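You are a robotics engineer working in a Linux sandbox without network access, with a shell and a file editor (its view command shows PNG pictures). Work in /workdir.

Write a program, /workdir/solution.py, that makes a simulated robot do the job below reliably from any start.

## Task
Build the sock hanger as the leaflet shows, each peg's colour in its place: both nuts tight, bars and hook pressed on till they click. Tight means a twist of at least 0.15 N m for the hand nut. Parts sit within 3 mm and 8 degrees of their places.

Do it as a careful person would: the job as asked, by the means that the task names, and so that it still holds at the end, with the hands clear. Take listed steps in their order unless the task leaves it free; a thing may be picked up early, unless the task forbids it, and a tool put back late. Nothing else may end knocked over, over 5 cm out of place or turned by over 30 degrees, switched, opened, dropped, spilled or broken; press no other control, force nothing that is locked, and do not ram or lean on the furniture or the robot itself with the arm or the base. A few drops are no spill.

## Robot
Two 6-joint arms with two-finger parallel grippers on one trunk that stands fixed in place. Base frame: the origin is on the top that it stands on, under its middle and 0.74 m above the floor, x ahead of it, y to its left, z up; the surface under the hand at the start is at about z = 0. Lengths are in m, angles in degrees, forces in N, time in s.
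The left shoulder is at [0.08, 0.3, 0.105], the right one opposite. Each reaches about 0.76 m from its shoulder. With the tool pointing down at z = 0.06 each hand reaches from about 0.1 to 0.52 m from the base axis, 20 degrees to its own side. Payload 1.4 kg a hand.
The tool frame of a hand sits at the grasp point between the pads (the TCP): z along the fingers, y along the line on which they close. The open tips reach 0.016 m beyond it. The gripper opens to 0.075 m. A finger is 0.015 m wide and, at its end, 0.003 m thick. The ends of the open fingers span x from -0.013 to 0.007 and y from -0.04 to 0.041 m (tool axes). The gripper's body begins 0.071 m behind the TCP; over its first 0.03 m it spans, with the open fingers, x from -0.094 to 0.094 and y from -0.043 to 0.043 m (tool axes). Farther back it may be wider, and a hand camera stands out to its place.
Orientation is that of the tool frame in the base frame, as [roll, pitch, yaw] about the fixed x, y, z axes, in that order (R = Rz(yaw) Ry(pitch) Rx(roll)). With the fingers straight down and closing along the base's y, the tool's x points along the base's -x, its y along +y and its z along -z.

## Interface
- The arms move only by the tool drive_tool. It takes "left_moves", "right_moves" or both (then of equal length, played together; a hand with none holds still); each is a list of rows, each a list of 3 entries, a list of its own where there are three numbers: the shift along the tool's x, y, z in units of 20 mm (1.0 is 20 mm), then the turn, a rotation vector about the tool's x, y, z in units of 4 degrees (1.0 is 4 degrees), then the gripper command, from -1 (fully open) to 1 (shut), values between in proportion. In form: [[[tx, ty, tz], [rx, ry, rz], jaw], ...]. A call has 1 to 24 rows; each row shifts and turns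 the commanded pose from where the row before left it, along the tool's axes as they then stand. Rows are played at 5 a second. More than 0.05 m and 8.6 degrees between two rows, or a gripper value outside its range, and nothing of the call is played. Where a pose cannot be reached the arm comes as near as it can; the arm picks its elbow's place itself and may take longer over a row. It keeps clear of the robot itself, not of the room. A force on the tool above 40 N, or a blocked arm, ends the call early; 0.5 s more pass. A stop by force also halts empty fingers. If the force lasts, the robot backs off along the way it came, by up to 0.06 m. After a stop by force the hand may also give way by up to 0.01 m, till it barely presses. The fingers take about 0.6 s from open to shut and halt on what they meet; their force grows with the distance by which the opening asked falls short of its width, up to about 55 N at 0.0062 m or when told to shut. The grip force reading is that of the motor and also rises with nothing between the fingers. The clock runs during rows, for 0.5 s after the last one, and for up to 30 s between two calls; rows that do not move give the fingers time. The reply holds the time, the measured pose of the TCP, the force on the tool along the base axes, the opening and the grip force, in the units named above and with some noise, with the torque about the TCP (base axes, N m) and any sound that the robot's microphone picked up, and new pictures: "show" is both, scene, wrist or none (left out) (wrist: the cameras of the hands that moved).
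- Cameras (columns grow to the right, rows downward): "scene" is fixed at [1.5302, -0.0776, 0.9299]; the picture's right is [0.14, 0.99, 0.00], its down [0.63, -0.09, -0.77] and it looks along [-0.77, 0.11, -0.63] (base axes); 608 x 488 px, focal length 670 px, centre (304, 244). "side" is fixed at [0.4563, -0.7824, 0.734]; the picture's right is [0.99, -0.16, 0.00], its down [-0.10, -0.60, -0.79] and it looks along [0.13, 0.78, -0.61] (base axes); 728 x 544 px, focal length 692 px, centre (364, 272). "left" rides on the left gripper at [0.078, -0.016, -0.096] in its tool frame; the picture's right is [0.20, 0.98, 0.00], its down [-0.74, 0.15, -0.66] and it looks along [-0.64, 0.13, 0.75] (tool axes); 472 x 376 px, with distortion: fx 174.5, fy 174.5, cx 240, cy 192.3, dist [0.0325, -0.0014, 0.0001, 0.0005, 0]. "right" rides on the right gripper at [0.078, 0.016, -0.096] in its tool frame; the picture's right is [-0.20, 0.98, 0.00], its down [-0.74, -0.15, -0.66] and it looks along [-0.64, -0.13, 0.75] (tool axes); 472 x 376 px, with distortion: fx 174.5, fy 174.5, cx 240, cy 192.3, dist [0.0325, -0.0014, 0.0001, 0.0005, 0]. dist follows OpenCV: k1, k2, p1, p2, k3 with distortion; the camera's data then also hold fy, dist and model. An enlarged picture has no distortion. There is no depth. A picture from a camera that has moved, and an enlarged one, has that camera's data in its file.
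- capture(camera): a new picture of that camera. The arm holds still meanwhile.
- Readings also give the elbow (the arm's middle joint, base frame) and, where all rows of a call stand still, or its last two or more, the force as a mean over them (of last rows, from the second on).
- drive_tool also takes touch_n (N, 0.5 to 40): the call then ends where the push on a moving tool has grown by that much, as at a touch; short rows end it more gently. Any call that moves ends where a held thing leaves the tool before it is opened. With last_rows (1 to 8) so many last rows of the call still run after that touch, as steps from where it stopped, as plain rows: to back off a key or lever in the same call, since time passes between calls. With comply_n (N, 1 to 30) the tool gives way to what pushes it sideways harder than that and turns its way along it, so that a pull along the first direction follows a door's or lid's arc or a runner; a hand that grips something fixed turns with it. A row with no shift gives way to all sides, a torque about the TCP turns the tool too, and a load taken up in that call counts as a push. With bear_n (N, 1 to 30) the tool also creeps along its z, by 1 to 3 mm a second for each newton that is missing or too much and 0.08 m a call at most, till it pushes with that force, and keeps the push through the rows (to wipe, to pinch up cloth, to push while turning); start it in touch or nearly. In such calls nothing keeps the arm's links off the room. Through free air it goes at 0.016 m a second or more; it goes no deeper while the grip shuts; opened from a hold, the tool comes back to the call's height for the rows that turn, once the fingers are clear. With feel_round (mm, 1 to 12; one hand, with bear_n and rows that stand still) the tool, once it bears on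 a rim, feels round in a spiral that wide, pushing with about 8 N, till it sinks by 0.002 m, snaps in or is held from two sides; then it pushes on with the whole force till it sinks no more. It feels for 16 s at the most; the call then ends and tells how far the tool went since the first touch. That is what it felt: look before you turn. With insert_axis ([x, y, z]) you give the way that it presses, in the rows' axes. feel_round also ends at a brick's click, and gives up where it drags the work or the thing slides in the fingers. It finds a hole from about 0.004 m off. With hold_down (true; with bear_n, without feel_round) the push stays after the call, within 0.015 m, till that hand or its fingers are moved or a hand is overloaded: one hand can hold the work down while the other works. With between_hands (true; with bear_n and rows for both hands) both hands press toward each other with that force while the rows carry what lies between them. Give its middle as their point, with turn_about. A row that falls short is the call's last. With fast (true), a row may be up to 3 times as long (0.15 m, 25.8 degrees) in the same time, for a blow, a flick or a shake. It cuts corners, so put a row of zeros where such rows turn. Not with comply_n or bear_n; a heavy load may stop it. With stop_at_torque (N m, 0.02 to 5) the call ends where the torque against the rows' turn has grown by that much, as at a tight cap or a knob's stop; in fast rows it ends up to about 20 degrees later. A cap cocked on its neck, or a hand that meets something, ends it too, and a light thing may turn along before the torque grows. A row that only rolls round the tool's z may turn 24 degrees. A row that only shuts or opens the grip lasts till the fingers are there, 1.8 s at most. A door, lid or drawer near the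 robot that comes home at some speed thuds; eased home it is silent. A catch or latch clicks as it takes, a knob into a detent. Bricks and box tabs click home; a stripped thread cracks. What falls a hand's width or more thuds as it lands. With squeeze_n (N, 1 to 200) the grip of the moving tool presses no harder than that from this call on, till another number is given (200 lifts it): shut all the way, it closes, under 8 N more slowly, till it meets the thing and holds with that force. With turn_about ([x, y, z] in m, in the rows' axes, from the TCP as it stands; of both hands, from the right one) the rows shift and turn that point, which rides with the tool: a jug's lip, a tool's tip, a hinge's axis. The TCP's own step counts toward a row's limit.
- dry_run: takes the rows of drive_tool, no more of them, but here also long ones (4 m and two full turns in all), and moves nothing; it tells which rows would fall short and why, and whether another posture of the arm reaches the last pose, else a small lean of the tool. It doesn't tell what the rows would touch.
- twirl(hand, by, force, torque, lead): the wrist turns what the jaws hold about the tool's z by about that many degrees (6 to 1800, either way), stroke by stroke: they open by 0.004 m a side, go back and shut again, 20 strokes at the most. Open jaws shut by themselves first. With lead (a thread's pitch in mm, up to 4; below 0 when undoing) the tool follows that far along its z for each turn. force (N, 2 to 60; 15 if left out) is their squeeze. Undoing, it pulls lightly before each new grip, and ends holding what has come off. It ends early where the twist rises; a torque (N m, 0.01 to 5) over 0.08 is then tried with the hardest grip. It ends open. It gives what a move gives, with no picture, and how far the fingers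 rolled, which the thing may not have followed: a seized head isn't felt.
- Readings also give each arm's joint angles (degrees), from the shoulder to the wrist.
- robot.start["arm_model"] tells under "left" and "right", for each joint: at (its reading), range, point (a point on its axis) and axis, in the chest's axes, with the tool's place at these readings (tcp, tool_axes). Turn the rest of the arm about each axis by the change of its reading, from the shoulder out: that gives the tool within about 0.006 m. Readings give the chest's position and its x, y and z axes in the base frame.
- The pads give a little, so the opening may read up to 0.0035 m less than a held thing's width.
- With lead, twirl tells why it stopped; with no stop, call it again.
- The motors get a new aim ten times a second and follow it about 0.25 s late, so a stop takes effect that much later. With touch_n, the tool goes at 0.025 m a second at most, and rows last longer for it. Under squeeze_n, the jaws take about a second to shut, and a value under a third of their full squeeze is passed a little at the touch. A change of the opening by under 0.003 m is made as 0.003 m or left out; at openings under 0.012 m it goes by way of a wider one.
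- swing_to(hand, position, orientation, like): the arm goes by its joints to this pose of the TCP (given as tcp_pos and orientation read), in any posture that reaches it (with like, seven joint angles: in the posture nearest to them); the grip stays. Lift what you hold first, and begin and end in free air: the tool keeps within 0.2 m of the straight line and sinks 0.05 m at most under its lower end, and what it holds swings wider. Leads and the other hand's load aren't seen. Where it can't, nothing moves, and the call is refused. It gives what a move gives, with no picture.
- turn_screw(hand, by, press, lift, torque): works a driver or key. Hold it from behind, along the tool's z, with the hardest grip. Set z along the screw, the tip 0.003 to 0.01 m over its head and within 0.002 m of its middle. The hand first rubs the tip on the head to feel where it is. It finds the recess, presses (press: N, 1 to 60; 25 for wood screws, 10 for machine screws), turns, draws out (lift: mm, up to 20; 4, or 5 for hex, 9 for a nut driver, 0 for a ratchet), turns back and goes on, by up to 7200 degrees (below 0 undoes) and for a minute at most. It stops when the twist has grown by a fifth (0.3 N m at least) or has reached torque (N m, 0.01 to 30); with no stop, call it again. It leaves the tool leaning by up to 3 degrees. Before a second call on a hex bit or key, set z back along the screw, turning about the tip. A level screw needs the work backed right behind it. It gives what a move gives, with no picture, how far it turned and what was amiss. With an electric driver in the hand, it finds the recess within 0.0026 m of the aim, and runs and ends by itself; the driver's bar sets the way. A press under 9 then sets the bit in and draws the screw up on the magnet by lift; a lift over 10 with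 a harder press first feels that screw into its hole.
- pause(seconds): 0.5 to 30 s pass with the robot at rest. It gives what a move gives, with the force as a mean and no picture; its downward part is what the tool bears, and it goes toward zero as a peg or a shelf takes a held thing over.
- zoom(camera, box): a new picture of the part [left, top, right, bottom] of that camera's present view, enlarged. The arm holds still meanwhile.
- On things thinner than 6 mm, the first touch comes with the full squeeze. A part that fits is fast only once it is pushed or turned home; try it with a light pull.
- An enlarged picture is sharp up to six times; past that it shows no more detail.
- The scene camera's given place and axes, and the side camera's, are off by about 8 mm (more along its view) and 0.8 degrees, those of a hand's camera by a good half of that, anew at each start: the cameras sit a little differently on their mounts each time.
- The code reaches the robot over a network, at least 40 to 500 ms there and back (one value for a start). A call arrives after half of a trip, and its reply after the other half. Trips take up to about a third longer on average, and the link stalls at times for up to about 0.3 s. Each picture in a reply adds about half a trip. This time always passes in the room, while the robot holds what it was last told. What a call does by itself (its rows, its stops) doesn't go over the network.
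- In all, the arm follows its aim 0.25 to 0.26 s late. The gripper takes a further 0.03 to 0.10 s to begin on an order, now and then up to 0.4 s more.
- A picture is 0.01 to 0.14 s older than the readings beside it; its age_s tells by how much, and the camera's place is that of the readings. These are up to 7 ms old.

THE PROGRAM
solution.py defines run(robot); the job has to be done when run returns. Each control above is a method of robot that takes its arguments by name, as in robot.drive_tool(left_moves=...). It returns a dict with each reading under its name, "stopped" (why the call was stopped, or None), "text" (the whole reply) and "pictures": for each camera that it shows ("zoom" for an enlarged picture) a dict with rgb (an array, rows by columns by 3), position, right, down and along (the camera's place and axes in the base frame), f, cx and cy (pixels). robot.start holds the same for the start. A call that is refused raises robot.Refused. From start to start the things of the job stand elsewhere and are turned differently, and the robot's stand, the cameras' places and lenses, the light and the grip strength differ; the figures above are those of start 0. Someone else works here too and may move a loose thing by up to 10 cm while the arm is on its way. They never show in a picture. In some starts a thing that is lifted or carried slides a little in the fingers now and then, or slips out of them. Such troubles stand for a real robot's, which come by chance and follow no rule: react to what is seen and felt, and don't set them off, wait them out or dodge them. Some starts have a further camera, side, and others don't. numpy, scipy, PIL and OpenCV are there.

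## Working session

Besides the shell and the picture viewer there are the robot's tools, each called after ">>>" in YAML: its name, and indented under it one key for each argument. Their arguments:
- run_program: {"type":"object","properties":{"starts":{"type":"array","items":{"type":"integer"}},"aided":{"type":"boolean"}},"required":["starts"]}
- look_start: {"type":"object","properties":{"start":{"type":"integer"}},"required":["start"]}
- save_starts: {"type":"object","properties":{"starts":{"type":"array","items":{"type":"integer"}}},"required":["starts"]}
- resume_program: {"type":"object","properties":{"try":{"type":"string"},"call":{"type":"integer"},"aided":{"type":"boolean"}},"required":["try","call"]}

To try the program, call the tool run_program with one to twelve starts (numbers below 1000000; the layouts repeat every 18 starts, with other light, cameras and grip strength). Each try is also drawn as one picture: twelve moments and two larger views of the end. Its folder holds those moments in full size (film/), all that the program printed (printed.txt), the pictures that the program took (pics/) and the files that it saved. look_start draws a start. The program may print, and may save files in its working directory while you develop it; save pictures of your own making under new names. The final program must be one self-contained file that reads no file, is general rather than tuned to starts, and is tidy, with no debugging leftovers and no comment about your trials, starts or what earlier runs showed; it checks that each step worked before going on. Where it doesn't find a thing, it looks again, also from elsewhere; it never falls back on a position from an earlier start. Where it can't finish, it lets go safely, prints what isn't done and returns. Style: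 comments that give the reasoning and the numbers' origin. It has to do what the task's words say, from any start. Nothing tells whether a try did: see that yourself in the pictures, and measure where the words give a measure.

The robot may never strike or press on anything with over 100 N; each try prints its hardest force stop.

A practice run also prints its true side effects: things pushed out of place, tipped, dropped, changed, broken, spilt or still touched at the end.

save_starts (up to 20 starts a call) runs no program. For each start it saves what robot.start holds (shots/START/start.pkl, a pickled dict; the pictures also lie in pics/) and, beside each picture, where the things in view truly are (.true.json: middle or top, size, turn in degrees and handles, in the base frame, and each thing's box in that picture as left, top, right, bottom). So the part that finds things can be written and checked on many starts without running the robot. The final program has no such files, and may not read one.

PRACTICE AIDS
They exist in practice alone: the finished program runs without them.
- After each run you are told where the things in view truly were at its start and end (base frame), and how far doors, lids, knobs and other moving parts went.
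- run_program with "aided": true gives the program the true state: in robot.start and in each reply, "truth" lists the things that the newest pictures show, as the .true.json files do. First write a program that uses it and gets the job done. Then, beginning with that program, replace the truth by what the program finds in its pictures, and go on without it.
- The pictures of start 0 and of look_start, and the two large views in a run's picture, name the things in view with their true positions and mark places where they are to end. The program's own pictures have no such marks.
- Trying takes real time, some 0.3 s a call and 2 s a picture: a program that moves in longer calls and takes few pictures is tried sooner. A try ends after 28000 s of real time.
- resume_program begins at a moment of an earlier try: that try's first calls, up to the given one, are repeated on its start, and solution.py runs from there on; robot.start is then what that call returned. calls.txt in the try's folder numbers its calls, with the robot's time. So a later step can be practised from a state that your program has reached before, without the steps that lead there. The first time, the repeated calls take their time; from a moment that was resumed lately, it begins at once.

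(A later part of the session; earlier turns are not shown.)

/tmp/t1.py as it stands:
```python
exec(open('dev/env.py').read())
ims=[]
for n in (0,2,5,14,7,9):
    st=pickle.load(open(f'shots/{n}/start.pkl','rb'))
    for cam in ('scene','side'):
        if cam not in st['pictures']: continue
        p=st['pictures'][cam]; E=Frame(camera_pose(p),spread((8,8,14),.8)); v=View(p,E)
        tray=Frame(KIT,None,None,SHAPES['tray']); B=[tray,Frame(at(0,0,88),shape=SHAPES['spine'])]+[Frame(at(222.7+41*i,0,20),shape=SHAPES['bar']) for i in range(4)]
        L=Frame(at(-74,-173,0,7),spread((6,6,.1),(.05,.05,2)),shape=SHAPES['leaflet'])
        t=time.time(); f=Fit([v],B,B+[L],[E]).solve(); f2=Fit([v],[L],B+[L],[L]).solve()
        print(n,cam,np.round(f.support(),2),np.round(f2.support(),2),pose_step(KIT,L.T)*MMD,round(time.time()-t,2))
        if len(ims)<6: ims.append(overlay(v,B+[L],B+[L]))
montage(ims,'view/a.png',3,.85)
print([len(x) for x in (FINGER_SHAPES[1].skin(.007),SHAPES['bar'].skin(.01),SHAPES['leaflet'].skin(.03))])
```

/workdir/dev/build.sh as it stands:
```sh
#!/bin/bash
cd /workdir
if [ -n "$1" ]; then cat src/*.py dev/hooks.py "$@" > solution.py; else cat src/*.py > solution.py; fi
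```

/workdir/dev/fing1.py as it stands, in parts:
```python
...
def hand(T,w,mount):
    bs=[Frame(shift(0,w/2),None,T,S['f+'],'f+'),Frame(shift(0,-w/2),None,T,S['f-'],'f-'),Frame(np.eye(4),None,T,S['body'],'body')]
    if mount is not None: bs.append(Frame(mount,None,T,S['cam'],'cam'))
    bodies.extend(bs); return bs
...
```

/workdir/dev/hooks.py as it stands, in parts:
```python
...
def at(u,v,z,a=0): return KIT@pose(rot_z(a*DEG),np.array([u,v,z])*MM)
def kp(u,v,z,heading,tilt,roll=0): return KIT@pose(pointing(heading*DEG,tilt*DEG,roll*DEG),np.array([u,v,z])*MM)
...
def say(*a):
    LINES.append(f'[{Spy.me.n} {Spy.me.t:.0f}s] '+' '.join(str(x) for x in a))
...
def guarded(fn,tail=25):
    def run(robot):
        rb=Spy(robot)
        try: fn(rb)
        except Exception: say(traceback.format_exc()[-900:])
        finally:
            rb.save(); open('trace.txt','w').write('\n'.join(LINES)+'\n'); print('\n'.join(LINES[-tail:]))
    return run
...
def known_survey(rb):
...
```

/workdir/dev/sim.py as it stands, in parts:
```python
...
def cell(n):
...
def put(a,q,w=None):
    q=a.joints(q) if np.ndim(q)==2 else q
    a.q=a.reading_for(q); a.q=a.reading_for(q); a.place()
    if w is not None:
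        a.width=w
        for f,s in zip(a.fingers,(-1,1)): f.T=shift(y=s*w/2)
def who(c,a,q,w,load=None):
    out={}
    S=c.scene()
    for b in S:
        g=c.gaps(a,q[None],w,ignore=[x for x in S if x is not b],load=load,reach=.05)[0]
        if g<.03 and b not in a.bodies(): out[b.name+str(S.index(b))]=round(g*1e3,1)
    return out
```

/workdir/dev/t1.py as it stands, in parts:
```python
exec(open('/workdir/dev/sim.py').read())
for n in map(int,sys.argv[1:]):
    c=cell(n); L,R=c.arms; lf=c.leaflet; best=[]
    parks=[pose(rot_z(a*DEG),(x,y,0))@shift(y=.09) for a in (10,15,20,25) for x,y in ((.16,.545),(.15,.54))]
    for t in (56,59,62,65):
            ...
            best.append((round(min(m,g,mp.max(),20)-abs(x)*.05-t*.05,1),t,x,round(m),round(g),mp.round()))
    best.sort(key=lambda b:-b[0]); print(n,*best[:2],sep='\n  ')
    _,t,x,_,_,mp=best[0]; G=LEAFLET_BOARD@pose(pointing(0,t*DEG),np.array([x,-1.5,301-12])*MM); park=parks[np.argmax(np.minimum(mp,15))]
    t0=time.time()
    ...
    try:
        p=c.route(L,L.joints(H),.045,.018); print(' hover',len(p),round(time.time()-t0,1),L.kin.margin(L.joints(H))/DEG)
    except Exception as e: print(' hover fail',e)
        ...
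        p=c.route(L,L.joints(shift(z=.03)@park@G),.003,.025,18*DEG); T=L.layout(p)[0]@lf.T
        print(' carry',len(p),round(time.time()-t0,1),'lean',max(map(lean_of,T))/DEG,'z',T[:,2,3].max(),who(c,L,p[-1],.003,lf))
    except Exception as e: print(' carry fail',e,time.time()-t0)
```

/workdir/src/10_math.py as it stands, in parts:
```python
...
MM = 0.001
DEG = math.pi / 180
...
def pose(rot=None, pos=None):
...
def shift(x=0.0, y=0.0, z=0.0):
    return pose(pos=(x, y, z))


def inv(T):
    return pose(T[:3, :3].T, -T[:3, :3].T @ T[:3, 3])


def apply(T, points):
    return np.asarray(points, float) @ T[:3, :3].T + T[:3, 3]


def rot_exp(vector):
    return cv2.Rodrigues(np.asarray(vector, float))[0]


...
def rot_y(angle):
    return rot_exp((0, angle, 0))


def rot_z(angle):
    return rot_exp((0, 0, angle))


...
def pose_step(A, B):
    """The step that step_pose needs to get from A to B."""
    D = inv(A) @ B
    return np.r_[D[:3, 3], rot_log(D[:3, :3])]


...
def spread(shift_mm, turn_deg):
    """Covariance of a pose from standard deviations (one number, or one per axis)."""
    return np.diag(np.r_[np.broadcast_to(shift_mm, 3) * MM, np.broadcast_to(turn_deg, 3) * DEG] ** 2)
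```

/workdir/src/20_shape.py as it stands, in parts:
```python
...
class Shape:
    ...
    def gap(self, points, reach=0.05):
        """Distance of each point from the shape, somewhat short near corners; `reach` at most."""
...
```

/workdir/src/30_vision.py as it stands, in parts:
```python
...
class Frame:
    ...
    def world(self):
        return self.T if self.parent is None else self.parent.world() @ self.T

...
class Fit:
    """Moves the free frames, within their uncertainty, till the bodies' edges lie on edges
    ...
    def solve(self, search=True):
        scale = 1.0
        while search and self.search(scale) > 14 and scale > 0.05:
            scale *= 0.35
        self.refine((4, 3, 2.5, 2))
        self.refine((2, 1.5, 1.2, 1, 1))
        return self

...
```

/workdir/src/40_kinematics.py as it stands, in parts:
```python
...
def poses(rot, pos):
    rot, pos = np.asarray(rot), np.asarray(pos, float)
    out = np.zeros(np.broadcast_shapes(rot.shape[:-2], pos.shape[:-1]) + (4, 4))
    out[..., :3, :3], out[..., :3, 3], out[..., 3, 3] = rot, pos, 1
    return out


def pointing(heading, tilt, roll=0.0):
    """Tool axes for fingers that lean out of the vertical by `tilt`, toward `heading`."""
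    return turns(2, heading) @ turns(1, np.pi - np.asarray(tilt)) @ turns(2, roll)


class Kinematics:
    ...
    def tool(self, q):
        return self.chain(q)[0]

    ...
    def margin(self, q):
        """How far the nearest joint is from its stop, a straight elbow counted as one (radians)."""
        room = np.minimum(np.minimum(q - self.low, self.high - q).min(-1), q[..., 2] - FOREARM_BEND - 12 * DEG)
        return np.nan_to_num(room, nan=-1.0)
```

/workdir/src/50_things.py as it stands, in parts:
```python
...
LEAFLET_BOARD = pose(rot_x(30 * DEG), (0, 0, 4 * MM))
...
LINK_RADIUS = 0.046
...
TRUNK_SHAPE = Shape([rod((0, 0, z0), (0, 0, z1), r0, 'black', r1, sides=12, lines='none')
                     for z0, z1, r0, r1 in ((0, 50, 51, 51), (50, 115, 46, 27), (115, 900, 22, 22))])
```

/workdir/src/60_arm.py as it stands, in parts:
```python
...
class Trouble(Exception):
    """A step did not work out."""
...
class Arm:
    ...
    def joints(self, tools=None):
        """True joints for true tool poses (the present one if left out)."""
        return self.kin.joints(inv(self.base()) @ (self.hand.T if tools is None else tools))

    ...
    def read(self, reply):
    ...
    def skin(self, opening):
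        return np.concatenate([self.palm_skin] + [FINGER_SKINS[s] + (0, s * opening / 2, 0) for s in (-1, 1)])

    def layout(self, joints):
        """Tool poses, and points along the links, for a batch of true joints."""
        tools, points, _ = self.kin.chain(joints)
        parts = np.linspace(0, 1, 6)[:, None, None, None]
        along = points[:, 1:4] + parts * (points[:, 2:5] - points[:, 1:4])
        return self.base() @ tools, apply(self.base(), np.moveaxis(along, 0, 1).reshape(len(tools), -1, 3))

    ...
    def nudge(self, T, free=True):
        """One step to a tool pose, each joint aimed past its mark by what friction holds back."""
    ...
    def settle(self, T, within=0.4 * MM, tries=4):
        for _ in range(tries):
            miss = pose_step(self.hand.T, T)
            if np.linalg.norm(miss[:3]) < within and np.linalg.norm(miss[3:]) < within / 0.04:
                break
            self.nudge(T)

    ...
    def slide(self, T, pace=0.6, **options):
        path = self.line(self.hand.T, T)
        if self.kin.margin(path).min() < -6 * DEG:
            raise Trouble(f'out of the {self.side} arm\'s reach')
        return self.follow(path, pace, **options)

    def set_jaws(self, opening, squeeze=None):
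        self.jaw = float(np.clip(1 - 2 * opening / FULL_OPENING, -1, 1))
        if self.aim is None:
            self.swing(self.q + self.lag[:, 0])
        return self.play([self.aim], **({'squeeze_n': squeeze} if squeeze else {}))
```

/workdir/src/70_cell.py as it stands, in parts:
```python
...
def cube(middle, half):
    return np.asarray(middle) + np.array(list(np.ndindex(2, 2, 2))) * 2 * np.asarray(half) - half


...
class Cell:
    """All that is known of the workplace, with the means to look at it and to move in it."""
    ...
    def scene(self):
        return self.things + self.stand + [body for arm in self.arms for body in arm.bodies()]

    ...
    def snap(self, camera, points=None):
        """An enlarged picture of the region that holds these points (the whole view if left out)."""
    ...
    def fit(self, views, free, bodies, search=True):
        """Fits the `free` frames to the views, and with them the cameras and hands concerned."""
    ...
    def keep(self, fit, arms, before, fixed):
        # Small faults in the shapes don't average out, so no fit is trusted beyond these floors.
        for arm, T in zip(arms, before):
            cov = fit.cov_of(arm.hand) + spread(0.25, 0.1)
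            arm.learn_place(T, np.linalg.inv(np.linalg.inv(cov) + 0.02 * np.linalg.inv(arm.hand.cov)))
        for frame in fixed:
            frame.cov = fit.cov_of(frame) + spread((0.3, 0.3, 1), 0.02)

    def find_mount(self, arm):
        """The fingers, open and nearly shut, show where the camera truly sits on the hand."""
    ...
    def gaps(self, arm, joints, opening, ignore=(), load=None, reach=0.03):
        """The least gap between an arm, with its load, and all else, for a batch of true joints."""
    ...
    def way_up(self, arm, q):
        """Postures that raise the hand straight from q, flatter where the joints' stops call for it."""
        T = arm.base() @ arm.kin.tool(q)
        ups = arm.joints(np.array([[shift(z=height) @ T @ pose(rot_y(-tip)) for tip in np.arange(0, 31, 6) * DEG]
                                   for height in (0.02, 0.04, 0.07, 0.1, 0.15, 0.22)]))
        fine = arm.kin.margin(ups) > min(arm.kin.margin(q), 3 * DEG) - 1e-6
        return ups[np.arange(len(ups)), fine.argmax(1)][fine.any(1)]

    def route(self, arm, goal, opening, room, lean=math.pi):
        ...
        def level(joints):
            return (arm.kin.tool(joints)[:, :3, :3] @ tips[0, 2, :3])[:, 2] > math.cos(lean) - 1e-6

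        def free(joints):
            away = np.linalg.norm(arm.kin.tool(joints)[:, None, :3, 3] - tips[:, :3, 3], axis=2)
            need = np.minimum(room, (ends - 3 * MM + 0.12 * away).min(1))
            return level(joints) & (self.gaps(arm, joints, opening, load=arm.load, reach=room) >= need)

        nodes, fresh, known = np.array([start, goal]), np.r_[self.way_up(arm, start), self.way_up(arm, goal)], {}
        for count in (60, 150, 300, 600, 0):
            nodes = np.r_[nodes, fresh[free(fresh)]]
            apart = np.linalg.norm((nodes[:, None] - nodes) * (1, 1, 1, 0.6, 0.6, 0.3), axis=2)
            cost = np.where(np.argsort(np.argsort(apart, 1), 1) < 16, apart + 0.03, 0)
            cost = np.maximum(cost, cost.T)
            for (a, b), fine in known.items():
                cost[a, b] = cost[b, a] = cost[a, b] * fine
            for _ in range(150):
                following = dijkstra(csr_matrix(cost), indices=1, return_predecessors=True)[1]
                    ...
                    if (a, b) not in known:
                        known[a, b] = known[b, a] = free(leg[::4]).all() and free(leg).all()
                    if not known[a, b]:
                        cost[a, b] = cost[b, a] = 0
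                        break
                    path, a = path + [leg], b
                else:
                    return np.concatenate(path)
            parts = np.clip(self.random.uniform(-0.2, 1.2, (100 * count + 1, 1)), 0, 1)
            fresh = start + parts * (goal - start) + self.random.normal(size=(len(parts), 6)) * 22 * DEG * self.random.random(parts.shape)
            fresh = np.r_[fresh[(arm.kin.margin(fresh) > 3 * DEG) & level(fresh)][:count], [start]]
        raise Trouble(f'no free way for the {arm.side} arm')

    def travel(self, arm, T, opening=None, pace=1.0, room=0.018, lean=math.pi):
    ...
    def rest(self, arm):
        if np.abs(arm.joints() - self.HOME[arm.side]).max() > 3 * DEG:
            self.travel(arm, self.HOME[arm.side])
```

```bash
cd /workdir; sed -i 's/if g<.03 and/if g<.0299 and/; s/round(g\*1e3,1)/float(round(g*1e3,1))/' dev/sim.py; cat > dev/t2.py <<'E'
exec(open('/workdir/dev/sim.py').read())
for n,t in ((2,65),(11,56),(0,62)):
    c=cell(n); L,R=c.arms; lf=c.leaflet
    park=pose(rot_z(15*DEG),(.16,.545,0))@shift(y=.09)
    G=LEAFLET_BOARD@pose(pointing(0,t*DEG),np.array([0,-1.5,301-12])*MM)
    put(L,shift(z=.025)@lf.T@G,.003); lf.T=inv(G); lf.parent=L.hand; L.load=lf
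    for name,q in (('start',L.joints()),('goal',L.joints(shift(z=.03)@park@G))):
        print(n,name,q/DEG,who(c,L,q,.003,lf))
        for u in c.way_up(L,q): print('    ',u/DEG,who(c,L,u,.003,lf))
E
python3 dev/t2.py
```

```text
2 start [-83.91  32.74  49.61  45.27 -53.17   0.82] {'tray0': 21.5, 'spine1': 25.0, 'bar2': 25.0, 'bar3': 25.0, 'bar4': 25.0, 'bar5': 25.0, 'blue6': 25.0, 'yellow7': 25.0, 'yellow8': 25.0, 'blue9': 25.0, 'blue10': 25.0, 'yellow11': 25.0, 'red12': 25.0, 'blue13': 25.0, 'yellow14': 25.0, 'red15': 25.0, 'nut16': 25.0, 'nut17': 25.0, 'post18': 25.0, 'hook19': 25.0, 'leaflet20': 25.0, 'trunk21': 22.0, 'foot22': 25.0, 'foot23': 25.0, 'palm30': 25.0, 'finger31': 25.0, 'finger32': 25.0, 'link33': 25.0, 'link34': 25.0, 'link35': 25.0}
     [-83.91  36.39  38.55  52.69 -53.17   0.82] {'trunk21': 24.0}
     [-84.27  28.59  51.99  37.35 -52.99   8.47] {'trunk21': 22.0}
     [-84.27  35.14  33.47  49.32 -52.99   8.47] {'trunk21': 20.3}
     [-84.45  29.26  41.85  37.29 -51.88  15.98] {'tray0': 24.8, 'spine1': 24.8, 'bar2': 24.8, 'bar3': 24.8, 'bar4': 24.8, 'bar5': 24.8, 'blue6': 24.8, 'yellow7': 24.8, 'yellow8': 24.8, 'blue9': 24.8, 'blue10': 24.8, 'yellow11': 24.8, 'red12': 24.8, 'blue13': 24.8, 'yellow14': 24.8, 'red15': 24.8, 'nut16': 24.8, 'nut17': 24.8, 'post18': 24.8, 'hook19': 24.8, 'leaflet20': 24.8, 'trunk21': 22.6, 'foot22': 24.8, 'foot23': 24.8, 'palm30': 24.8, 'finger31': 24.8, 'finger32': 24.8, 'link33': 24.8, 'link34': 24.8, 'link35': 24.8}
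     [-84.44  31.27  31.52  36.63 -49.86  22.95] {'tray0': 19.5, 'spine1': 19.5, 'bar2': 19.5, 'bar3': 19.5, 'bar4': 19.5, 'bar5': 19.5, 'blue6': 19.5, 'yellow7': 19.5, 'yellow8': 19.5, 'blue9': 19.5, 'blue10': 19.5, 'yellow11': 19.5, 'red12': 19.5, 'blue13': 19.5, 'yellow14': 19.5, 'red15': 19.5, 'nut16': 19.5, 'nut17': 19.5, 'post18': 19.5, 'hook19': 19.5, 'leaflet20': 19.5, 'trunk21': 19.5, 'foot22': 19.5, 'foot23': 19.5, 'palm30': 19.5, 'finger31': 19.5, 'finger32': 19.5, 'link33': 19.5, 'link34': 19.5, 'link35': 19.5}
2 goal [ 89.45 -45.08 116.64  57.78  54.74  66.29] {'foot22': 10.0}
     [ 89.45 -42.63 110.86  61.1   54.74  66.29] {}
     [ 89.45 -39.99 104.81  64.53  54.74  66.29] {}
     [ 89.45 -35.65  95.07  69.92  54.74  66.29] {}
     [ 89.45 -30.72  84.26  75.81  54.74  66.29] {}
11 start [-81.67  22.18  61.34  45.01 -38.98   8.24] {'tray0': 11.0, 'spine1': 25.0, 'bar2': 25.0, 'bar3': 25.0, 'bar4': 25.0, 'bar5': 25.0, 'blue6': 25.0, 'yellow7': 25.0, 'yellow8': 25.0, 'blue9': 25.0, 'blue10': 25.0, 'yellow11': 25.0, 'red12': 25.0, 'blue13': 25.0, 'yellow14': 25.0, 'red15': 25.0, 'nut16': 25.0, 'nut17': 25.0, 'post18': 25.0, 'hook19': 25.0, 'leaflet20': 25.0, 'trunk21': 25.0, 'foot22': 25.0, 'foot23': 25.0, 'palm30': 25.0, 'finger31': 25.0, 'finger32': 25.0, 'link33': 25.0, 'link34': 25.0, 'link35': 25.0}
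     [-81.67  24.68  52.76  51.1  -38.98   8.24] {'tray0': 11.0, 'spine1': 27.7, 'bar2': 27.7, 'bar3': 27.7, 'bar4': 27.7, 'bar5': 27.7, 'blue6': 27.7, 'yellow7': 27.7, 'yellow8': 27.7, 'blue9': 27.7, 'blue10': 27.7, 'yellow11': 27.0, 'red12': 27.7, 'blue13': 27.7, 'yellow14': 27.7, 'red15': 27.7, 'nut16': 27.7, 'nut17': 27.7, 'post18': 27.7, 'hook19': 27.7, 'leaflet20': 27.7, 'trunk21': 27.7, 'foot22': 27.7, 'foot23': 27.7, 'palm30': 27.7, 'finger31': 27.7, 'finger32': 27.7, 'link33': 27.7, 'link34': 27.7, 'link35': 27.7}
     [-81.67  28.63  41.41  58.49 -38.98   8.24] {'tray0': 11.0, 'spine1': 19.0, 'bar2': 19.0, 'bar3': 19.0, 'bar4': 19.0, 'bar5': 19.0, 'blue6': 19.0, 'yellow7': 19.0, 'yellow8': 19.0, 'blue9': 19.0, 'blue10': 19.0, 'yellow11': 19.0, 'red12': 19.0, 'blue13': 19.0, 'yellow14': 19.0, 'red15': 19.0, 'nut16': 19.0, 'nut17': 19.0, 'post18': 19.0, 'hook19': 19.0, 'leaflet20': 19.0, 'trunk21': 19.0, 'foot22': 19.0, 'foot23': 19.0, 'palm30': 19.0, 'finger31': 19.0, 'finger32': 19.0, 'link33': 19.0, 'link34': 19.0, 'link35': 19.0}
     [-81.72  24.14  45.36  51.52 -37.92  12.9 ] {'tray0': 5.9, 'blue6': 20.1, 'yellow11': 26.6}
     [-81.59  20.51  48.08  45.13 -36.24  17.35] {'tray0': 18.9, 'blue6': 17.3}
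     [-81.28  23.62  34.85  48.25 -33.95  21.46] {'finger32': 8.6}
11 goal [ 77.65 -43.89 112.42  59.06  37.44  59.93] {'foot22': 10.0}
     [ 77.65 -41.27 106.43  62.42  37.44  59.93] {}
     [ 77.65 -38.46 100.14  65.91  37.44  59.93] {}
     [ 77.65 -33.81  89.92  71.48  37.44  59.93] {}
     [ 77.65 -28.46  78.37  77.67  37.44  59.93] {}
0 start [-82.14  29.44  53.94  42.12 -45.57   6.18] {'tray0': 25.0, 'spine1': 25.0, 'bar2': 25.0, 'bar3': 25.0, 'bar4': 25.0, 'bar5': 25.0, 'blue6': 25.0, 'yellow7': 25.0, 'yellow8': 25.0, 'blue9': 25.0, 'blue10': 25.0, 'yellow11': 25.0, 'red12': 25.0, 'blue13': 25.0, 'yellow14': 25.0, 'red15': 25.0, 'nut16': 25.0, 'nut17': 25.0, 'post18': 25.0, 'hook19': 25.0, 'leaflet20': 25.0, 'trunk21': 25.0, 'foot22': 25.0, 'foot23': 25.0, 'palm30': 25.0, 'finger31': 25.0, 'finger32': 25.0, 'link33': 25.0, 'link34': 25.0, 'link35': 25.0}
     [-82.14  32.46  44.17  48.87 -45.57   6.18] {'tray0': 28.2, 'spine1': 28.2, 'bar2': 28.2, 'bar3': 28.2, 'bar4': 28.2, 'bar5': 28.2, 'blue6': 28.2, 'yellow7': 28.2, 'yellow8': 28.2, 'blue9': 28.2, 'blue10': 28.2, 'yellow11': 28.2, 'red12': 28.2, 'blue13': 28.2, 'yellow14': 28.2, 'red15': 28.2, 'nut16': 28.2, 'nut17': 28.2, 'post18': 28.2, 'hook19': 28.2, 'leaflet20': 28.2, 'trunk21': 28.2, 'foot22': 28.2, 'foot23': 28.2, 'palm30': 28.2, 'finger31': 28.2, 'finger32': 28.2, 'link33': 28.2, 'link34': 28.2, 'link35': 28.2}
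     [-82.31  25.89  54.73  36.57 -44.76  12.02] {}
     [-82.31  31.72  37.77  47.7  -44.76  12.02] {'tray0': 18.1, 'spine1': 18.1, 'bar2': 18.1, 'bar3': 18.1, 'bar4': 18.1, 'bar5': 18.1, 'blue6': 18.1, 'yellow7': 18.1, 'yellow8': 18.1, 'blue9': 18.1, 'blue10': 18.1, 'yellow11': 18.1, 'red12': 18.1, 'blue13': 18.1, 'yellow14': 18.1, 'red15': 18.1, 'nut16': 18.1, 'nut17': 18.1, 'post18': 18.1, 'hook19': 18.1, 'leaflet20': 18.1, 'trunk21': 18.1, 'foot22': 18.1, 'foot23': 18.1, 'palm30': 18.1, 'finger31': 18.1, 'finger32': 18.1, 'link33': 18.1, 'link34': 18.1, 'link35': 18.1}
     [-82.31  27.08  43.23  38.81 -43.22  17.63] {'tray0': 16.5, 'spine1': 16.5, 'bar2': 16.5, 'bar3': 16.5, 'bar4': 16.5, 'bar5': 16.5, 'blue6': 16.5, 'yellow7': 16.5, 'yellow8': 16.5, 'blue9': 16.5, 'blue10': 16.5, 'yellow11': 16.5, 'red12': 16.5, 'blue13': 16.5, 'yellow14': 16.5, 'red15': 16.5, 'nut16': 16.5, 'nut17': 16.5, 'post18': 16.5, 'hook19': 16.5, 'leaflet20': 16.5, 'trunk21': 16.5, 'foot22': 16.5, 'foot23': 16.5, 'palm30': 16.5, 'finger31': 16.5, 'finger32': 16.5, 'link33': 16.5, 'link34': 16.5, 'link35': 16.5}
     [-82.12  30.11  30.52  40.85 -40.96  22.79] {'tray0': 9.3, 'spine1': 9.3, 'bar2': 9.3, 'bar3': 9.3, 'bar4': 9.3, 'bar5': 9.3, 'blue6': 9.3, 'yellow7': 9.3, 'yellow8': 9.3, 'blue9': 9.3, 'blue10': 9.3, 'yellow11': 9.3, 'red12': 9.3, 'blue13': 9.3, 'yellow14': 9.3, 'red15': 9.3, 'nut16': 9.3, 'nut17': 9.3, 'post18': 9.3, 'hook19': 9.3, 'leaflet20': 9.3, 'trunk21': 9.3, 'foot22': 9.3, 'foot23': 9.3, 'palm30': 9.3, 'finger31': 9.3, 'finger32': 9.3, 'link33': 9.3, 'link34': 9.3, 'link35': 9.3}
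0 goal [ 85.73 -44.9  115.29  58.01  49.11  64.11] {'foot22': 10.0}
     [ 85.73 -42.38 109.45  61.33  49.11  64.11] {}
     [ 85.73 -39.68 103.32  64.76  49.11  64.11] {}
     [ 85.73 -35.23  93.43  70.2   49.11  64.11] {}
     [ 85.73 -30.16  82.4   76.16  49.11  64.11] {}
```

```bash
cd /workdir; cat > dev/t2.py <<'E'
exec(open('/workdir/dev/sim.py').read())
rng=np.random.default_rng(0)
c=cell(0); L,R=c.arms; lf=c.leaflet
for t in (60,65):
    G=LEAFLET_BOARD@pose(pointing(0,t*DEG),np.array([0,-1.5,301-12])*MM)
    lf.T=inv(G); lf.parent=L.hand; L.load=lf
    print('t',t)
    for v in (-165,-140,-110,-80,-40,0,60,120):
      out=[]
      for z in (40,70,100,130,160):
        N=1500
        P=np.c_[rng.uniform(-200,-30,N),rng.uniform(-20,40,N),rng.uniform(-8,8,N),rng.uniform(-10,10,N)]
        T=np.array([at(p[0],v,z,p[1])@pose(rot_exp((p[2]*DEG,p[3]*DEG,0))) for p in P])
        q=L.joints(T@G); m=L.kin.margin(q)/DEG; ok=np.nonzero(m>8)[0][:250]
        if len(ok)==0: out.append('-'); continue
        g=c.gaps(L,q[ok],.003,load=lf,reach=.06)*1e3; k=g.argmax()
        out.append('z%d:%d%% %.0f (%.0f,%.0f,%.0f,%.0f)'%(z,100*(g>25).mean()*(m>8).mean(),g[k],*P[ok[k]]))
      print(v,*out,sep=' | ')
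E
python3 dev/t2.py
```

```text
t 60
-165 | z40:1% 34 (-85,9,-8,-2) | z70:0% 34 (-51,-1,-8,-9) | z100:0% 27 (-103,0,-7,-5) | z130:0% 25 (-80,-18,-4,-4) | z160:0% 28 (-33,-20,-3,-8)
-140 | z40:1% 31 (-82,11,-6,-1) | z70:1% 38 (-67,13,-4,-8) | z100:1% 43 (-63,10,-7,-9) | z130:0% 28 (-72,2,-2,-9) | z160:0% 34 (-79,-19,-4,-10)
-110 | z40:0% 27 (-74,17,-7,-4) | z70:0% 23 (-87,14,4,-6) | z100:0% 28 (-93,20,-6,-10) | z130:0% 31 (-88,-19,-3,-3) | z160:1% 38 (-64,-20,-3,-8)
-80 | z40:0% 9 (-36,16,-4,-8) | z70:0% 9 (-61,20,-1,-9) | z100:0% 24 (-68,-20,-7,5) | z130:2% 33 (-31,-18,-5,-2) | z160:2% 39 (-48,-19,-6,-9)
-40 | z40:0% 3 (-30,-1,1,1) | z70:0% 5 (-30,-3,2,-4) | z100:0% 19 (-98,-16,-5,6) | z130:5% 34 (-67,-20,-5,1) | z160:6% 44 (-48,-19,-5,-8)
0 | z40:0% 0 (-141,4,-7,-1) | z70:0% -1 (-174,19,3,-3) | z100:0% 9 (-108,-19,-3,4) | z130:3% 34 (-197,-11,-6,-4) | z160:10% 45 (-132,-17,-1,-6)
60 | z40:0% -0 (-137,14,-5,-4) | z70:0% -0 (-163,35,-3,-9) | z100:0% 7 (-172,-19,-6,-1) | z130:2% 28 (-150,-8,-2,-5) | z160:19% 49 (-36,-20,-3,-6)
120 | z40:0% 0 (-90,-15,-3,-8) | z70:0% -1 (-63,13,4,-5) | z100:0% 9 (-97,10,-5,-1) | z130:6% 36 (-176,4,-6,-3) | z160:25% 60 (-157,-18,-4,-4)
t 65
-165 | z40:3% 34 (-79,2,-2,-0) | z70:2% 42 (-33,6,-8,-6) | z100:1% 42 (-38,9,-7,-8) | z130:0% 26 (-37,-20,-1,-3) | z160:0% 25 (-74,-19,-5,-8)
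-140 | z40:1% 32 (-134,19,-2,-0) | z70:4% 46 (-80,17,-6,-6) | z100:1% 51 (-38,14,-7,-10) | z130:1% 32 (-113,8,-7,-5) | z160:0% 28 (-69,-19,-1,-9)
-110 | z40:0% 25 (-91,16,-4,-4) | z70:0% 32 (-45,15,-7,-5) | z100:0% 32 (-86,19,-4,-7) | z130:1% 29 (-118,13,-5,-8) | z160:1% 32 (-62,-18,1,-9)
-80 | z40:0% 13 (-35,18,3,-4) | z70:0% 8 (-31,17,6,-6) | z100:0% 22 (-34,-19,-1,4) | z130:3% 32 (-145,21,-7,-4) | z160:3% 32 (-188,18,-8,-6)
-40 | z40:0% 3 (-32,3,-3,5) | z70:0% 7 (-40,-6,-6,8) | z100:0% 19 (-77,-10,-3,5) | z130:3% 31 (-64,-19,-6,-0) | z160:6% 38 (-79,-19,-3,-9)
0 | z40:0% 0 (-173,-19,0,7) | z70:0% -1 (-108,-14,2,5) | z100:0% 9 (-196,-18,-2,-0) | z130:1% 30 (-167,-15,-8,-2) | z160:10% 43 (-48,-19,2,-4)
60 | z40:0% -0 (-166,14,-8,-1) | z70:0% 0 (-31,12,8,-4) | z100:0% 8 (-197,38,-7,2) | z130:4% 31 (-162,-1,-6,-4) | z160:19% 52 (-124,-19,-2,-5)
120 | z40:0% 1 (-41,-13,2,1) | z70:0% -0 (-134,32,1,-4) | z100:0% 11 (-34,4,-5,0) | z130:8% 34 (-187,-13,-4,-4) | z160:22% 52 (-184,-18,-7,-8)
```

```bash
cd /workdir; python3 - <<'E'
s=open('src/70_cell.py').read()
s=s.replace("for count in (60, 150, 300, 600, 0):","for _ in range(25):")
i=s.index("            parts = np.clip(self.random"); j=s.index("        raise Trouble(f'no free way")
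s=s[:i]+'''            lonely = 1 / np.sum(apart < 20 * DEG, 1) ** 2
            seeds = nodes[self.random.choice(len(nodes), 4000, p=lonely / lonely.sum())]
            seeds += self.random.uniform(0, 0.25, (4000, 1)) * (self.random.choice([start, goal], 4000) - seeds)
            fresh = seeds + self.random.normal(size=(4000, 6)) * self.random.uniform(2, 16, (4000, 1)) * DEG
            fresh = fresh[(arm.kin.margin(fresh) > 4 * DEG) & level(fresh)][:150]
'''+s[j:]
open('src/70_cell.py','w').write(s)
s=open('dev/t1.py').read()
s=s.replace("print(n,*best[:2],sep='\\n  ')","print(n,best[0][1:5],end=' ')").replace(",who(c,L,p[-1],.003,lf))",",'len',np.abs(np.diff(p,axis=0)).sum(0)/DEG)").replace("L.kin.margin(L.joints(H))/DEG)","round(L.kin.margin(L.joints(H))/DEG),end=' ')").replace("max(map(lean_of,T))/DEG","round(max(map(lean_of,T))/DEG)").replace("T[:,2,3].max()","round(T[:,2,3].max(),2)").replace("(10,15,20,25)","(10,15)").replace("((.16,.545),(.15,.54))","((.16,.55),)")
open('dev/t1.py','w').write(s)
E
python3 dev/t1.py 1 2 11 16 0 9 13 14
```

```text
1 (65, 0, 4, 6)  hover fail Probabilities contain NaN
 carry 147 1.9 lean 18 z 0.2 len [182.81  99.88  86.57 121.01 152.7  188.6 ]
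2 (65, 0, 24, 22)  hover 76 0.2 14  carry 127 1.6 lean 17 z 0.21 len [179.22  77.03  89.4   69.86 132.14 168.17]
11 (56, 0, 36, 30)  hover 55 0.2 32  carry 115 2.1 lean 16 z 0.18 len [170.5   65.31  79.82  94.73 104.46 106.28]
16 (65, -10, 17, 20)  hover 78 0.2 3  carry 120 1.1 lean 17 z 0.25 len [184.97  73.75  88.02  63.78 153.78 107.48]
0 (62, 0, 28, 30)  hover 94 0.3 22  carry 134 4.8 lean 18 z 0.25 len [174.37  79.55  85.79  76.93 151.76  95.6 ]
9 (56, 0, 35, 30)  hover 58 0.2 32  carry 110 1.9 lean 18 z 0.2 len [170.31  67.99  82.69  55.26  99.21 103.6 ]
13 (56, 0, 28, 27)  hover 70 0.2 22  carry 104 1.2 lean 17 z 0.2 len [168.76  72.59  85.53  62.74  93.02  70.45]
14 (65, 0, 28, 18)  hover 70 0.3 19  carry 141 4.8 lean 15 z 0.19 len [181.43  88.99  73.82 117.96 157.93 165.67]/workdir/src/70_cell.py:152: RuntimeWarning: divide by zero encountered in divide
  lonely = 1 / np.sum(apart < 20 * DEG, 1) ** 2
/workdir/src/70_cell.py:153: RuntimeWarning: invalid value encountered in divide
  seeds = nodes[self.random.choice(len(nodes), 4000, p=lonely / lonely.sum())]
```

```bash
cd /workdir; cat > dev/t2.py <<'E'
exec(open('/workdir/dev/sim.py').read())
c=cell(1); L,R=c.arms; lf=c.leaflet
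for t in (62,65,67,69):
    for x in (20,10,0,-10,-20):
        G=LEAFLET_BOARD@pose(pointing(0,t*DEG),np.array([x,-1.5,301-12])*MM)
        H=lf.T@LEAFLET_BOARD@shift(0,-.006,.028)@inv(LEAFLET_BOARD)@G
        q=L.joints(np.array([lf.T@G,shift(z=.025)@lf.T@G,H]));  m=L.kin.margin(q)/DEG
        if m[0]<0: continue
        tools,links=L.layout(q[:1]); sk=apply(tools[0],L.skin(.04)); gs=TRUNK_SHAPE.gap(sk,.1); gl=TRUNK_SHAPE.gap(links[0],.2)-LINK_RADIUS
        print(t,x,m.round(),'skin',round(gs.min()*1e3),L.skin(.04)[gs.argmin()]*1e3,'link',round(gl.min()*1e3),gl.argmin(),'self',who(c,L,q[0],.04).get('leaflet20'))
E
python3 dev/t2.py
```

```text
62 0 [  4. -57. -57.] skin 100 [-95.  -45.  -77.5] link 6 7 self 3.1
62 -10 [  8. -57. -57.] skin 100 [-95.  -45.  -77.5] link 2 7 self 3.1
62 -20 [ 11. -57. -57.] skin 100 [-95.  -45.  -77.5] link -1 7 self 3.1
65 20 [ 15. -57. -57.] skin 100 [-95.  -45.  -77.5] link 16 7 self 3.1
65 10 [ 18.  -1. -57.] skin 100 [-95.  -45.  -77.5] link 12 7 self 3.1
65 0 [ 21.   4. -57.] skin 100 [-95.  -45.  -77.5] link 9 7 self 3.1
65 -10 [ 23.   8. -57.] skin 100 [-95.  -45.  -77.5] link 3 10 self 3.1
65 -20 [ 25.  11. -57.] skin 100 [-95.  -45.  -77.5] link -4 10 self 3.1
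67 20 [ 23.  10. -57.] skin 100 [-95.  -45.  -77.5] link 17 7 self 3.1
67 10 [26. 13. -7.] skin 100 [-95.  -45.  -77.5] link 12 10 self 3.1
67 0 [28. 16.  1.] skin 100 [-95.  -45.  -77.5] link 5 10 self 3.1
67 -10 [27. 19.  6.] skin 100 [-95.  -45.  -77.5] link -1 10 self 3.1
67 -20 [26. 21.  9.] skin 100 [-95.  -45.  -77.5] link -8 10 self 3.1
69 20 [29. 20.  8.] skin 100 [-95.  -45.  -77.5] link 15 10 self 2.9
69 10 [28. 22. 12.] skin 100 [-95.  -45.  -77.5] link 8 10 self 2.9
69 0 [27. 25. 15.] skin 100 [-95.  -45.  -77.5] link 2 10 self 2.9
69 -10 [27. 27. 17.] skin 100 [-95.  -45.  -77.5] link -4 10 self 2.9
69 -20 [26. 26. 19.] skin 97 [ -27.32   22.96 -195.  ] link -8 10 self 2.9
```

```bash
cd /workdir; cat > dev/e8.py <<'E'
def leaf_plan(c,L,T,places):
    best=None
    for t in (56,59,62,65,68):
        for x in (-20,-10,0,10,20):
            G=LEAFLET_BOARD@pose(pointing(0,t*DEG),np.array([x,-1.5,301-12])*MM)
            H=LEAFLET_BOARD@shift(0,-.008,.028)@inv(LEAFLET_BOARD)@G@pose(rot_y(-5*DEG))
            def merit(P):
                q=L.joints(np.array([P@G,shift(z=.025)@P@G,P@H])); m=L.kin.margin(q).min()/DEG
                return m if m<0 else min(m,c.gaps(L,q,.04,ignore=[c.leaflet]).min()*1e3,16)
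            m=merit(T)
            if m<0: continue
            for k,P in enumerate(places):
                s=min(m,merit(P))-abs(x)*.08-t*.05-k
                if best is None or s>best[0]: best=(s,t,x,k,G,H,P)
    say('leaf grip',best[:4]); return best[4:]
def main(rb):
    c=known_survey(rb); L,R=c.arms; lf=c.leaflet
    L.slide(shift(z=.04)@L.hand.T); R.slide(shift(0,-.01,.03)@R.hand.T); c.rest(R); say('mount R',c.find_mount(R))
    c.travel(L,np.array([60,-20,95,72,0,0])*DEG); say('mount L',c.find_mount(L)); c.snap(L.camera)
    refs=[b for b in c.things if b is not lf]
    rng=np.random.default_rng(1)
    for k,T in enumerate((kp(-300,30,190,30,25),kp(-135,82,190,0,35),kp(-30,60,150,10,45),kp(-150,-60,190,10,40))):
        rb.note['phase']='look'; c.travel(L,T,.03); c.fit([c.snap(L.camera)],[],refs).keep()
        if k in (1,2):
            rb.note['phase']='nudge'; P=L.hand.T; E=[]
            for d in (3,3,1,1,.5,.5,0,0):
                P=shift(*(np.r_[rng.normal(size=2)*d/1.4,-2-d]*MM))@P
                for i in range(2): L.nudge(P); E.append(np.linalg.norm(pose_step(L.hand.T,P)[:3])*1e3)
            say('nudge',np.round(E,1),'band',L.lag[:,1]/DEG)
            c.fit([c.snap(L.camera)],[],refs).keep()
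    rb.note['phase']='leaf'
    G,H,park=leaf_plan(c,L,lf.T,[pose(rot_z(a*DEG),(.16,.55,0))@shift(y=.09) for a in (10,15,20)])
    c.travel(L,lf.T@H,.045); lf.cov=spread((4,4,.01),(.01,.01,1))
    c.fit([c.snap(L.camera),c.snap(c.fixed[0],apply(lf.T,lf.shape.corners))],[lf],c.things).keep()
    T0=lf.T.copy(); n=lf.T[:3,:3]@LEAFLET_BOARD[:3,1]
    L.slide(shift(*(-.006*n))@T0@G); L.settle(T0@G,1.5*MM,2); say('force',L.force); f0=L.force
    c.snap(c.fixed[0],cube(L.hand.T[:3,3],.13))
    L.set_jaws(0); say('width',L.width,L.force)
    lf.T=inv(L.hand.T)@lf.T; lf.parent=L.hand; L.load=lf
    L.slide(shift(z=.03)@L.hand.T,.3); say('lifted',L.force,L.torque,pose_step(T0,lf.world())*MMD,(L.aim-L.q)/DEG)
    lf.cov=spread(3,3); f=Fit([c.snap(k,apply(lf.world(),lf.shape.corners)) for k in c.fixed],[lf],c.scene(),[lf]).solve(); say('seen',pose_step(T0,lf.world())*MMD)
    c.travel(L,shift(z=.04)@park@inv(lf.T),pace=.6,room=.025,lean=18*DEG); say('carried',L.force,(L.aim-L.q)/DEG)
    lf.cov=spread(3,3); f=Fit([c.snap(k) for k in c.fixed],[lf],c.scene(),[lf]).solve(); say('seen',pose_step(park,lf.world())*MMD)
    L.slide(shift(z=-.005)@park@inv(lf.T),.3); say('down',L.force,pose_step(park,lf.world())*MMD)
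    c.snap(L.camera)
    L.set_jaws(.045); lf.T=park; lf.parent=None; L.load=None
    L.slide(park@H); c.snap(L.camera); c.rest(L)
    for k in c.fixed: c.snap(k)
run=guarded(main,60)
E
dev/build.sh dev/e8.py; for s in 1 2 11; do python3 dev/mock.py $s | tail -12 | cut -c1-200; done
```

```text
    try: fn(rb)
         ~~^^^^
  File "solution.py", line 1271, in main
    c.travel(L,shift(z=.04)@park@inv(lf.T),pace=.6,room=.025,lean=18*DEG); say('carried',L.force,(L.aim-L.q)/DEG)
    ~~~~~~~~^^^^^^^^^^^^^^^^^^^^^^^^^^^^^^^^^^^^^^^^^^^^^^^^^^^^^^^^^^^^^
  File "solution.py", line 1148, in travel
    path = self.route(arm, goal, max(arm.width, opening or 0), room, lean)
  File "solution.py", line 1142, in route
    raise Trouble(f'no free way for the {arm.side} arm')
Trouble: no free way for the left arm

mock ok: calls 68 pictures 16 time 72 cpu 6.0
    try: fn(rb)
         ~~^^^^
  File "solution.py", line 1262, in main
    c.travel(L,lf.T@H,.045); lf.cov=spread((4,4,.01),(.01,.01,1))
    ~~~~~~~~^^^^^^^^^^^^^^^
  File "solution.py", line 1148, in travel
    path = self.route(arm, goal, max(arm.width, opening or 0), room, lean)
  File "solution.py", line 1142, in route
    raise Trouble(f'no free way for the {arm.side} arm')
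Trouble: no free way for the left arm

mock ok: calls 57 pictures 11 time 58 cpu 9.9
    try: fn(rb)
         ~~^^^^
  File "solution.py", line 1271, in main
    c.travel(L,shift(z=.04)@park@inv(lf.T),pace=.6,room=.025,lean=18*DEG); say('carried',L.force,(L.aim-L.q)/DEG)
    ~~~~~~~~^^^^^^^^^^^^^^^^^^^^^^^^^^^^^^^^^^^^^^^^^^^^^^^^^^^^^^^^^^^^^
  File "solution.py", line 1148, in travel
    path = self.route(arm, goal, max(arm.width, opening or 0), room, lean)
  File "solution.py", line 1142, in route
    raise Trouble(f'no free way for the {arm.side} arm')
Trouble: no free way for the left arm

mock ok: calls 67 pictures 16 time 69 cpu 7.3
```

```bash
cd /workdir; cat >> dev/hooks.py <<'E'
def who(c,a,q,w,load=None):
    S=c.scene(); g0=c.gaps(a,q[None],w,ignore=S,load=load,reach=.03)[0]; out={'own':round(g0*1e3,1)} if g0<.0299 else {}
    for b in S:
        g=c.gaps(a,q[None],w,ignore=[x for x in S if x is not b],load=load,reach=.03)[0]
        if g<g0-1e-6: out[b.name+str(S.index(b))]=round(g*1e3,1)
    return {k:float(v) for k,v in out.items()}
_route=Cell.route
def _rt(self,arm,goal,opening,*a):
    t=time.process_time()
    try: return _route(self,arm,goal,opening,*a)
    except Trouble:
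        for q in (arm.joints(),goal): say('noroute',q/DEG,who(self,arm,q,opening,arm.load))
        raise
    finally:
        if time.process_time()-t>2: say('route cpu %.1f'%(time.process_time()-t))
Cell.route=_rt
E
dev/build.sh dev/e8.py; for s in 1 2 11; do python3 dev/mock.py $s | grep -E "noroute|grip|seen|lifted" | cut -c1-200; done
```

```text
[57 58s] leaf grip (np.float64(2.6872367084068127), 68, 20, 0)
[66 72s] lifted [ 0.6 -0.4  0.1] [-0.01 -0.05  0.01] [ 0. -0. 30. -0. -0. -0.] [ 0.    0.75 -0.5   0.4  -0.    0.  ]
[68 72s] seen [ 0. -0. 30. -0. -0. -0.]
[68 72s] noroute [-85.82  39.64  38.02  51.25 -58.9   -2.74] {'tray0': 24.7, 'trunk21': 15.6, 'foot23': 21.6}
[68 72s] noroute [ 88.78 -40.17 114.15  57.72  60.81  69.79] {'foot22': 21.8}
[57 58s] leaf grip (11.95, 65, 10, 0)
[57 58s] noroute [-39.14   0.51  95.64  43.93  -2.66  -3.17] {}
[57 58s] noroute [-85.1   32.26  55.92  31.97 -53.86   6.43] {'leaflet20': 11.9, 'trunk21': 17.1}
[57 58s] leaf grip (13.2, 56, 0, 0)
[65 68s] lifted [-0.6 -0.1  0.3] [-0.04  0.02  0.01] [ 0. -0. 30. -0. -0. -0.] [-0.    0.75 -0.5   0.4   0.   -0.  ]
[67 68s] seen [ 0. -0. 30. -0. -0. -0.]
[67 68s] noroute [-81.67  22.7   59.38  46.45 -38.97   8.25] {'tray0': 10.9, 'yellow11': 28.3, 'trunk21': 29.8}
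[67 68s] noroute [ 85.23 -38.7  106.8   67.06  46.92  71.14] {'foot22': 21.8}
```

```bash
cd /workdir; sed 's/^            lonely = /            print(len(nodes),len(known)\/\/2,sum(known.values())\/\/2,np.isfinite(dijkstra(csr_matrix(cost),indices=[0,1])).sum(1),end=" | ")\n            lonely = /' solution.py > /tmp/s.py; cp /tmp/s.py solution.py; for s in 2 11; do python3 dev/mock.py $s | head -1 | cut -c1-900; done
```

```text
10 17 8 [9 1] | 121 55 31 [120   1] | 249 70 42 [248   1] | 376 75 46 [375   1] | 505 133 76 [504   1] | 642 133 76 [641   1] | 777 133 76 [776   1] | 915 133 76 [914   1] | 1040 140 82 [1039    1] | 1174 199 99 [1173    1] | 1309 199 99 [1308    1] | 1446 199 99 [1445    1] | 1580 199 99 [1579    1] | 1717 199 99 [1716    1] | 1851 199 99 [1850    1] | 1985 199 99 [1984    1] | 2125 199 99 [2124    1] | 2259 205 104 [2258    1] | 2398 205 104 [2397    1] | 2536 211 109 [2535    1] | 2678 211 109 [2677    1] | 2819 211 109 [2818    1] | 2962 211 109 [2961    1] | 3094 211 109 [3093    1] | 3234 211 109 [3233    1] | [0 0s] fit 0 0.88/548 cam:7.5,0.1 cpu0.3
12 21 10 [11  1] | 6 9 1 [2 4] | 63 79 7 [ 8 55] | 137 79 7 [ 32 105] | 230 141 9 [ 10 220] | 325 147 10 [ 11 314] | 424 160 10 [ 11 413] | 504 168 12 [ 13 491] | 591 168 12 [ 13 578] | 682 169 12 [ 13 669] | 771 169 12 [ 13 758] | 853 169 12 [ 13 840] | 951 171 12 [ 13 938] | 1049 171 12 [  13 1036] | 1134 171 12 [  13 1121] | 1237 171 12 [  13 1224] | 1333 174 12 [  13 1320] | 1419 174 12 [  13 1406] | 1499 182 14 [  15 1484] | 1582 182 14 [  16 1566] | 1675 184 15 [  21 1654] | 1754 184 15 [  21 1733] | 1846 184 15 [  22 1824] | 1936 184 15 [  22 1914] | 2015 192 16 [  24 1991] | 2104 192 16 [  24 2080] | [0 0s] fit 0 0.96/620 cam:5.3,0.5 cpu0.3
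```

```bash
cd /workdir; python3 - <<'E'
s=open('src/70_cell.py').read()
i=s.index("            lonely = 1"); j=s.index("        raise Trouble(f'no free way")
s=s[:i]+'''            sides = np.isfinite(dijkstra(csr_matrix(cost), indices=[0, 1]))
            lonely = sides / np.sum(apart < 15 * DEG, 1) ** 2
            chance = np.sum(lonely / lonely.sum(1, keepdims=True) / sides.sum(1, keepdims=True) ** 0.5, 0)
            seeds = nodes[self.random.choice(len(nodes), 1500, p=chance / chance.sum())]
            steps = self.random.normal(size=(1500, 6)) * self.random.uniform(0.1, 1, (1500, 1)) ** 2
            fresh = arm.kin.joints(arm.kin.tool(seeds) @ poses(Rotation.from_rotvec(steps[:, 3:] * 15 * DEG).as_matrix(), steps[:, :3] * 0.08))
            fresh = fresh[(arm.kin.margin(fresh) > min(4 * DEG, *arm.kin.margin(nodes[:2])))]
            fresh = fresh[level(fresh)][:100]
'''+s[j:]
open('src/70_cell.py','w').write(s)
E
dev/build.sh dev/e8.py; for s in 1 2 11 0 16 14 9 5; do python3 dev/mock.py $s | grep -E "noroute|grip|route cpu|mock" | cut -c1-200; done
```

```text
[57 58s] leaf grip (np.float64(2.6872367084068127), 68, 20, 0)
[68 73s] noroute [-85.82  39.64  38.02  51.25 -58.9   -2.74] {'tray0': 24.7, 'trunk21': 15.6, 'foot23': 21.6}
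[68 73s] noroute [ 88.78 -40.17 114.15  57.72  60.81  69.79] {'foot22': 21.8}
[68 73s] route cpu 4.6
mock ok: calls 68 pictures 16 time 74 cpu 5.5
[57 58s] leaf grip (11.95, 65, 10, 0)
[57 58s] route cpu 5.2
[68 74s] noroute [-83.02  35.83  43.5   47.61 -52.48   1.69] {'tray0': 24.5, 'trunk21': 29.6}
[68 74s] noroute [ 90.53 -39.2  111.34  63.53  59.22  73.83] {'foot22': 21.8}
[68 74s] route cpu 4.4
mock ok: calls 68 pictures 16 time 74 cpu 9.9
[57 58s] leaf grip (13.2, 56, 0, 0)
[68 73s] route cpu 6.0
mock ok: calls 82 pictures 22 time 103 cpu 7.5
[57 59s] leaf grip (13.05, 59, 0, 0)
mock ok: calls 82 pictures 22 time 102 cpu 5.0
[57 58s] leaf grip (11.799999999999999, 68, 10, 0)
[57 58s] route cpu 7.6
[68 72s] route cpu 5.9
mock ok: calls 82 pictures 22 time 100 cpu 15.0
[57 58s] leaf grip (11.15, 65, 20, 0)
[57 58s] route cpu 6.1
[68 73s] noroute [-82.99  35.52  44.1   46.87 -52.04   2.23] {'tray0': 26.0, 'trunk21': 29.4}
[68 73s] noroute [ 85.88 -40.17 112.77  58.05  55.84  67.87] {'foot22': 21.8}
[68 73s] route cpu 5.0
mock ok: calls 68 pictures 16 time 73 cpu 11.9
[57 58s] leaf grip (13.2, 56, 0, 0)
[67 69s] noroute [-82.17  22.97  58.81  47.47 -40.07   7.11] {'tray0': 14.9, 'trunk21': 25.5}
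[67 69s] noroute [ 85.23 -38.7  106.79  67.06  46.92  71.14] {'foot22': 21.8}
[67 69s] route cpu 5.4
mock ok: calls 67 pictures 16 time 70 cpu 5.8
[57 58s] leaf grip (13.05, 59, 0, 0)
[68 73s] route cpu 3.3
mock ok: calls 81 pictures 22 time 98 cpu 5.9
```

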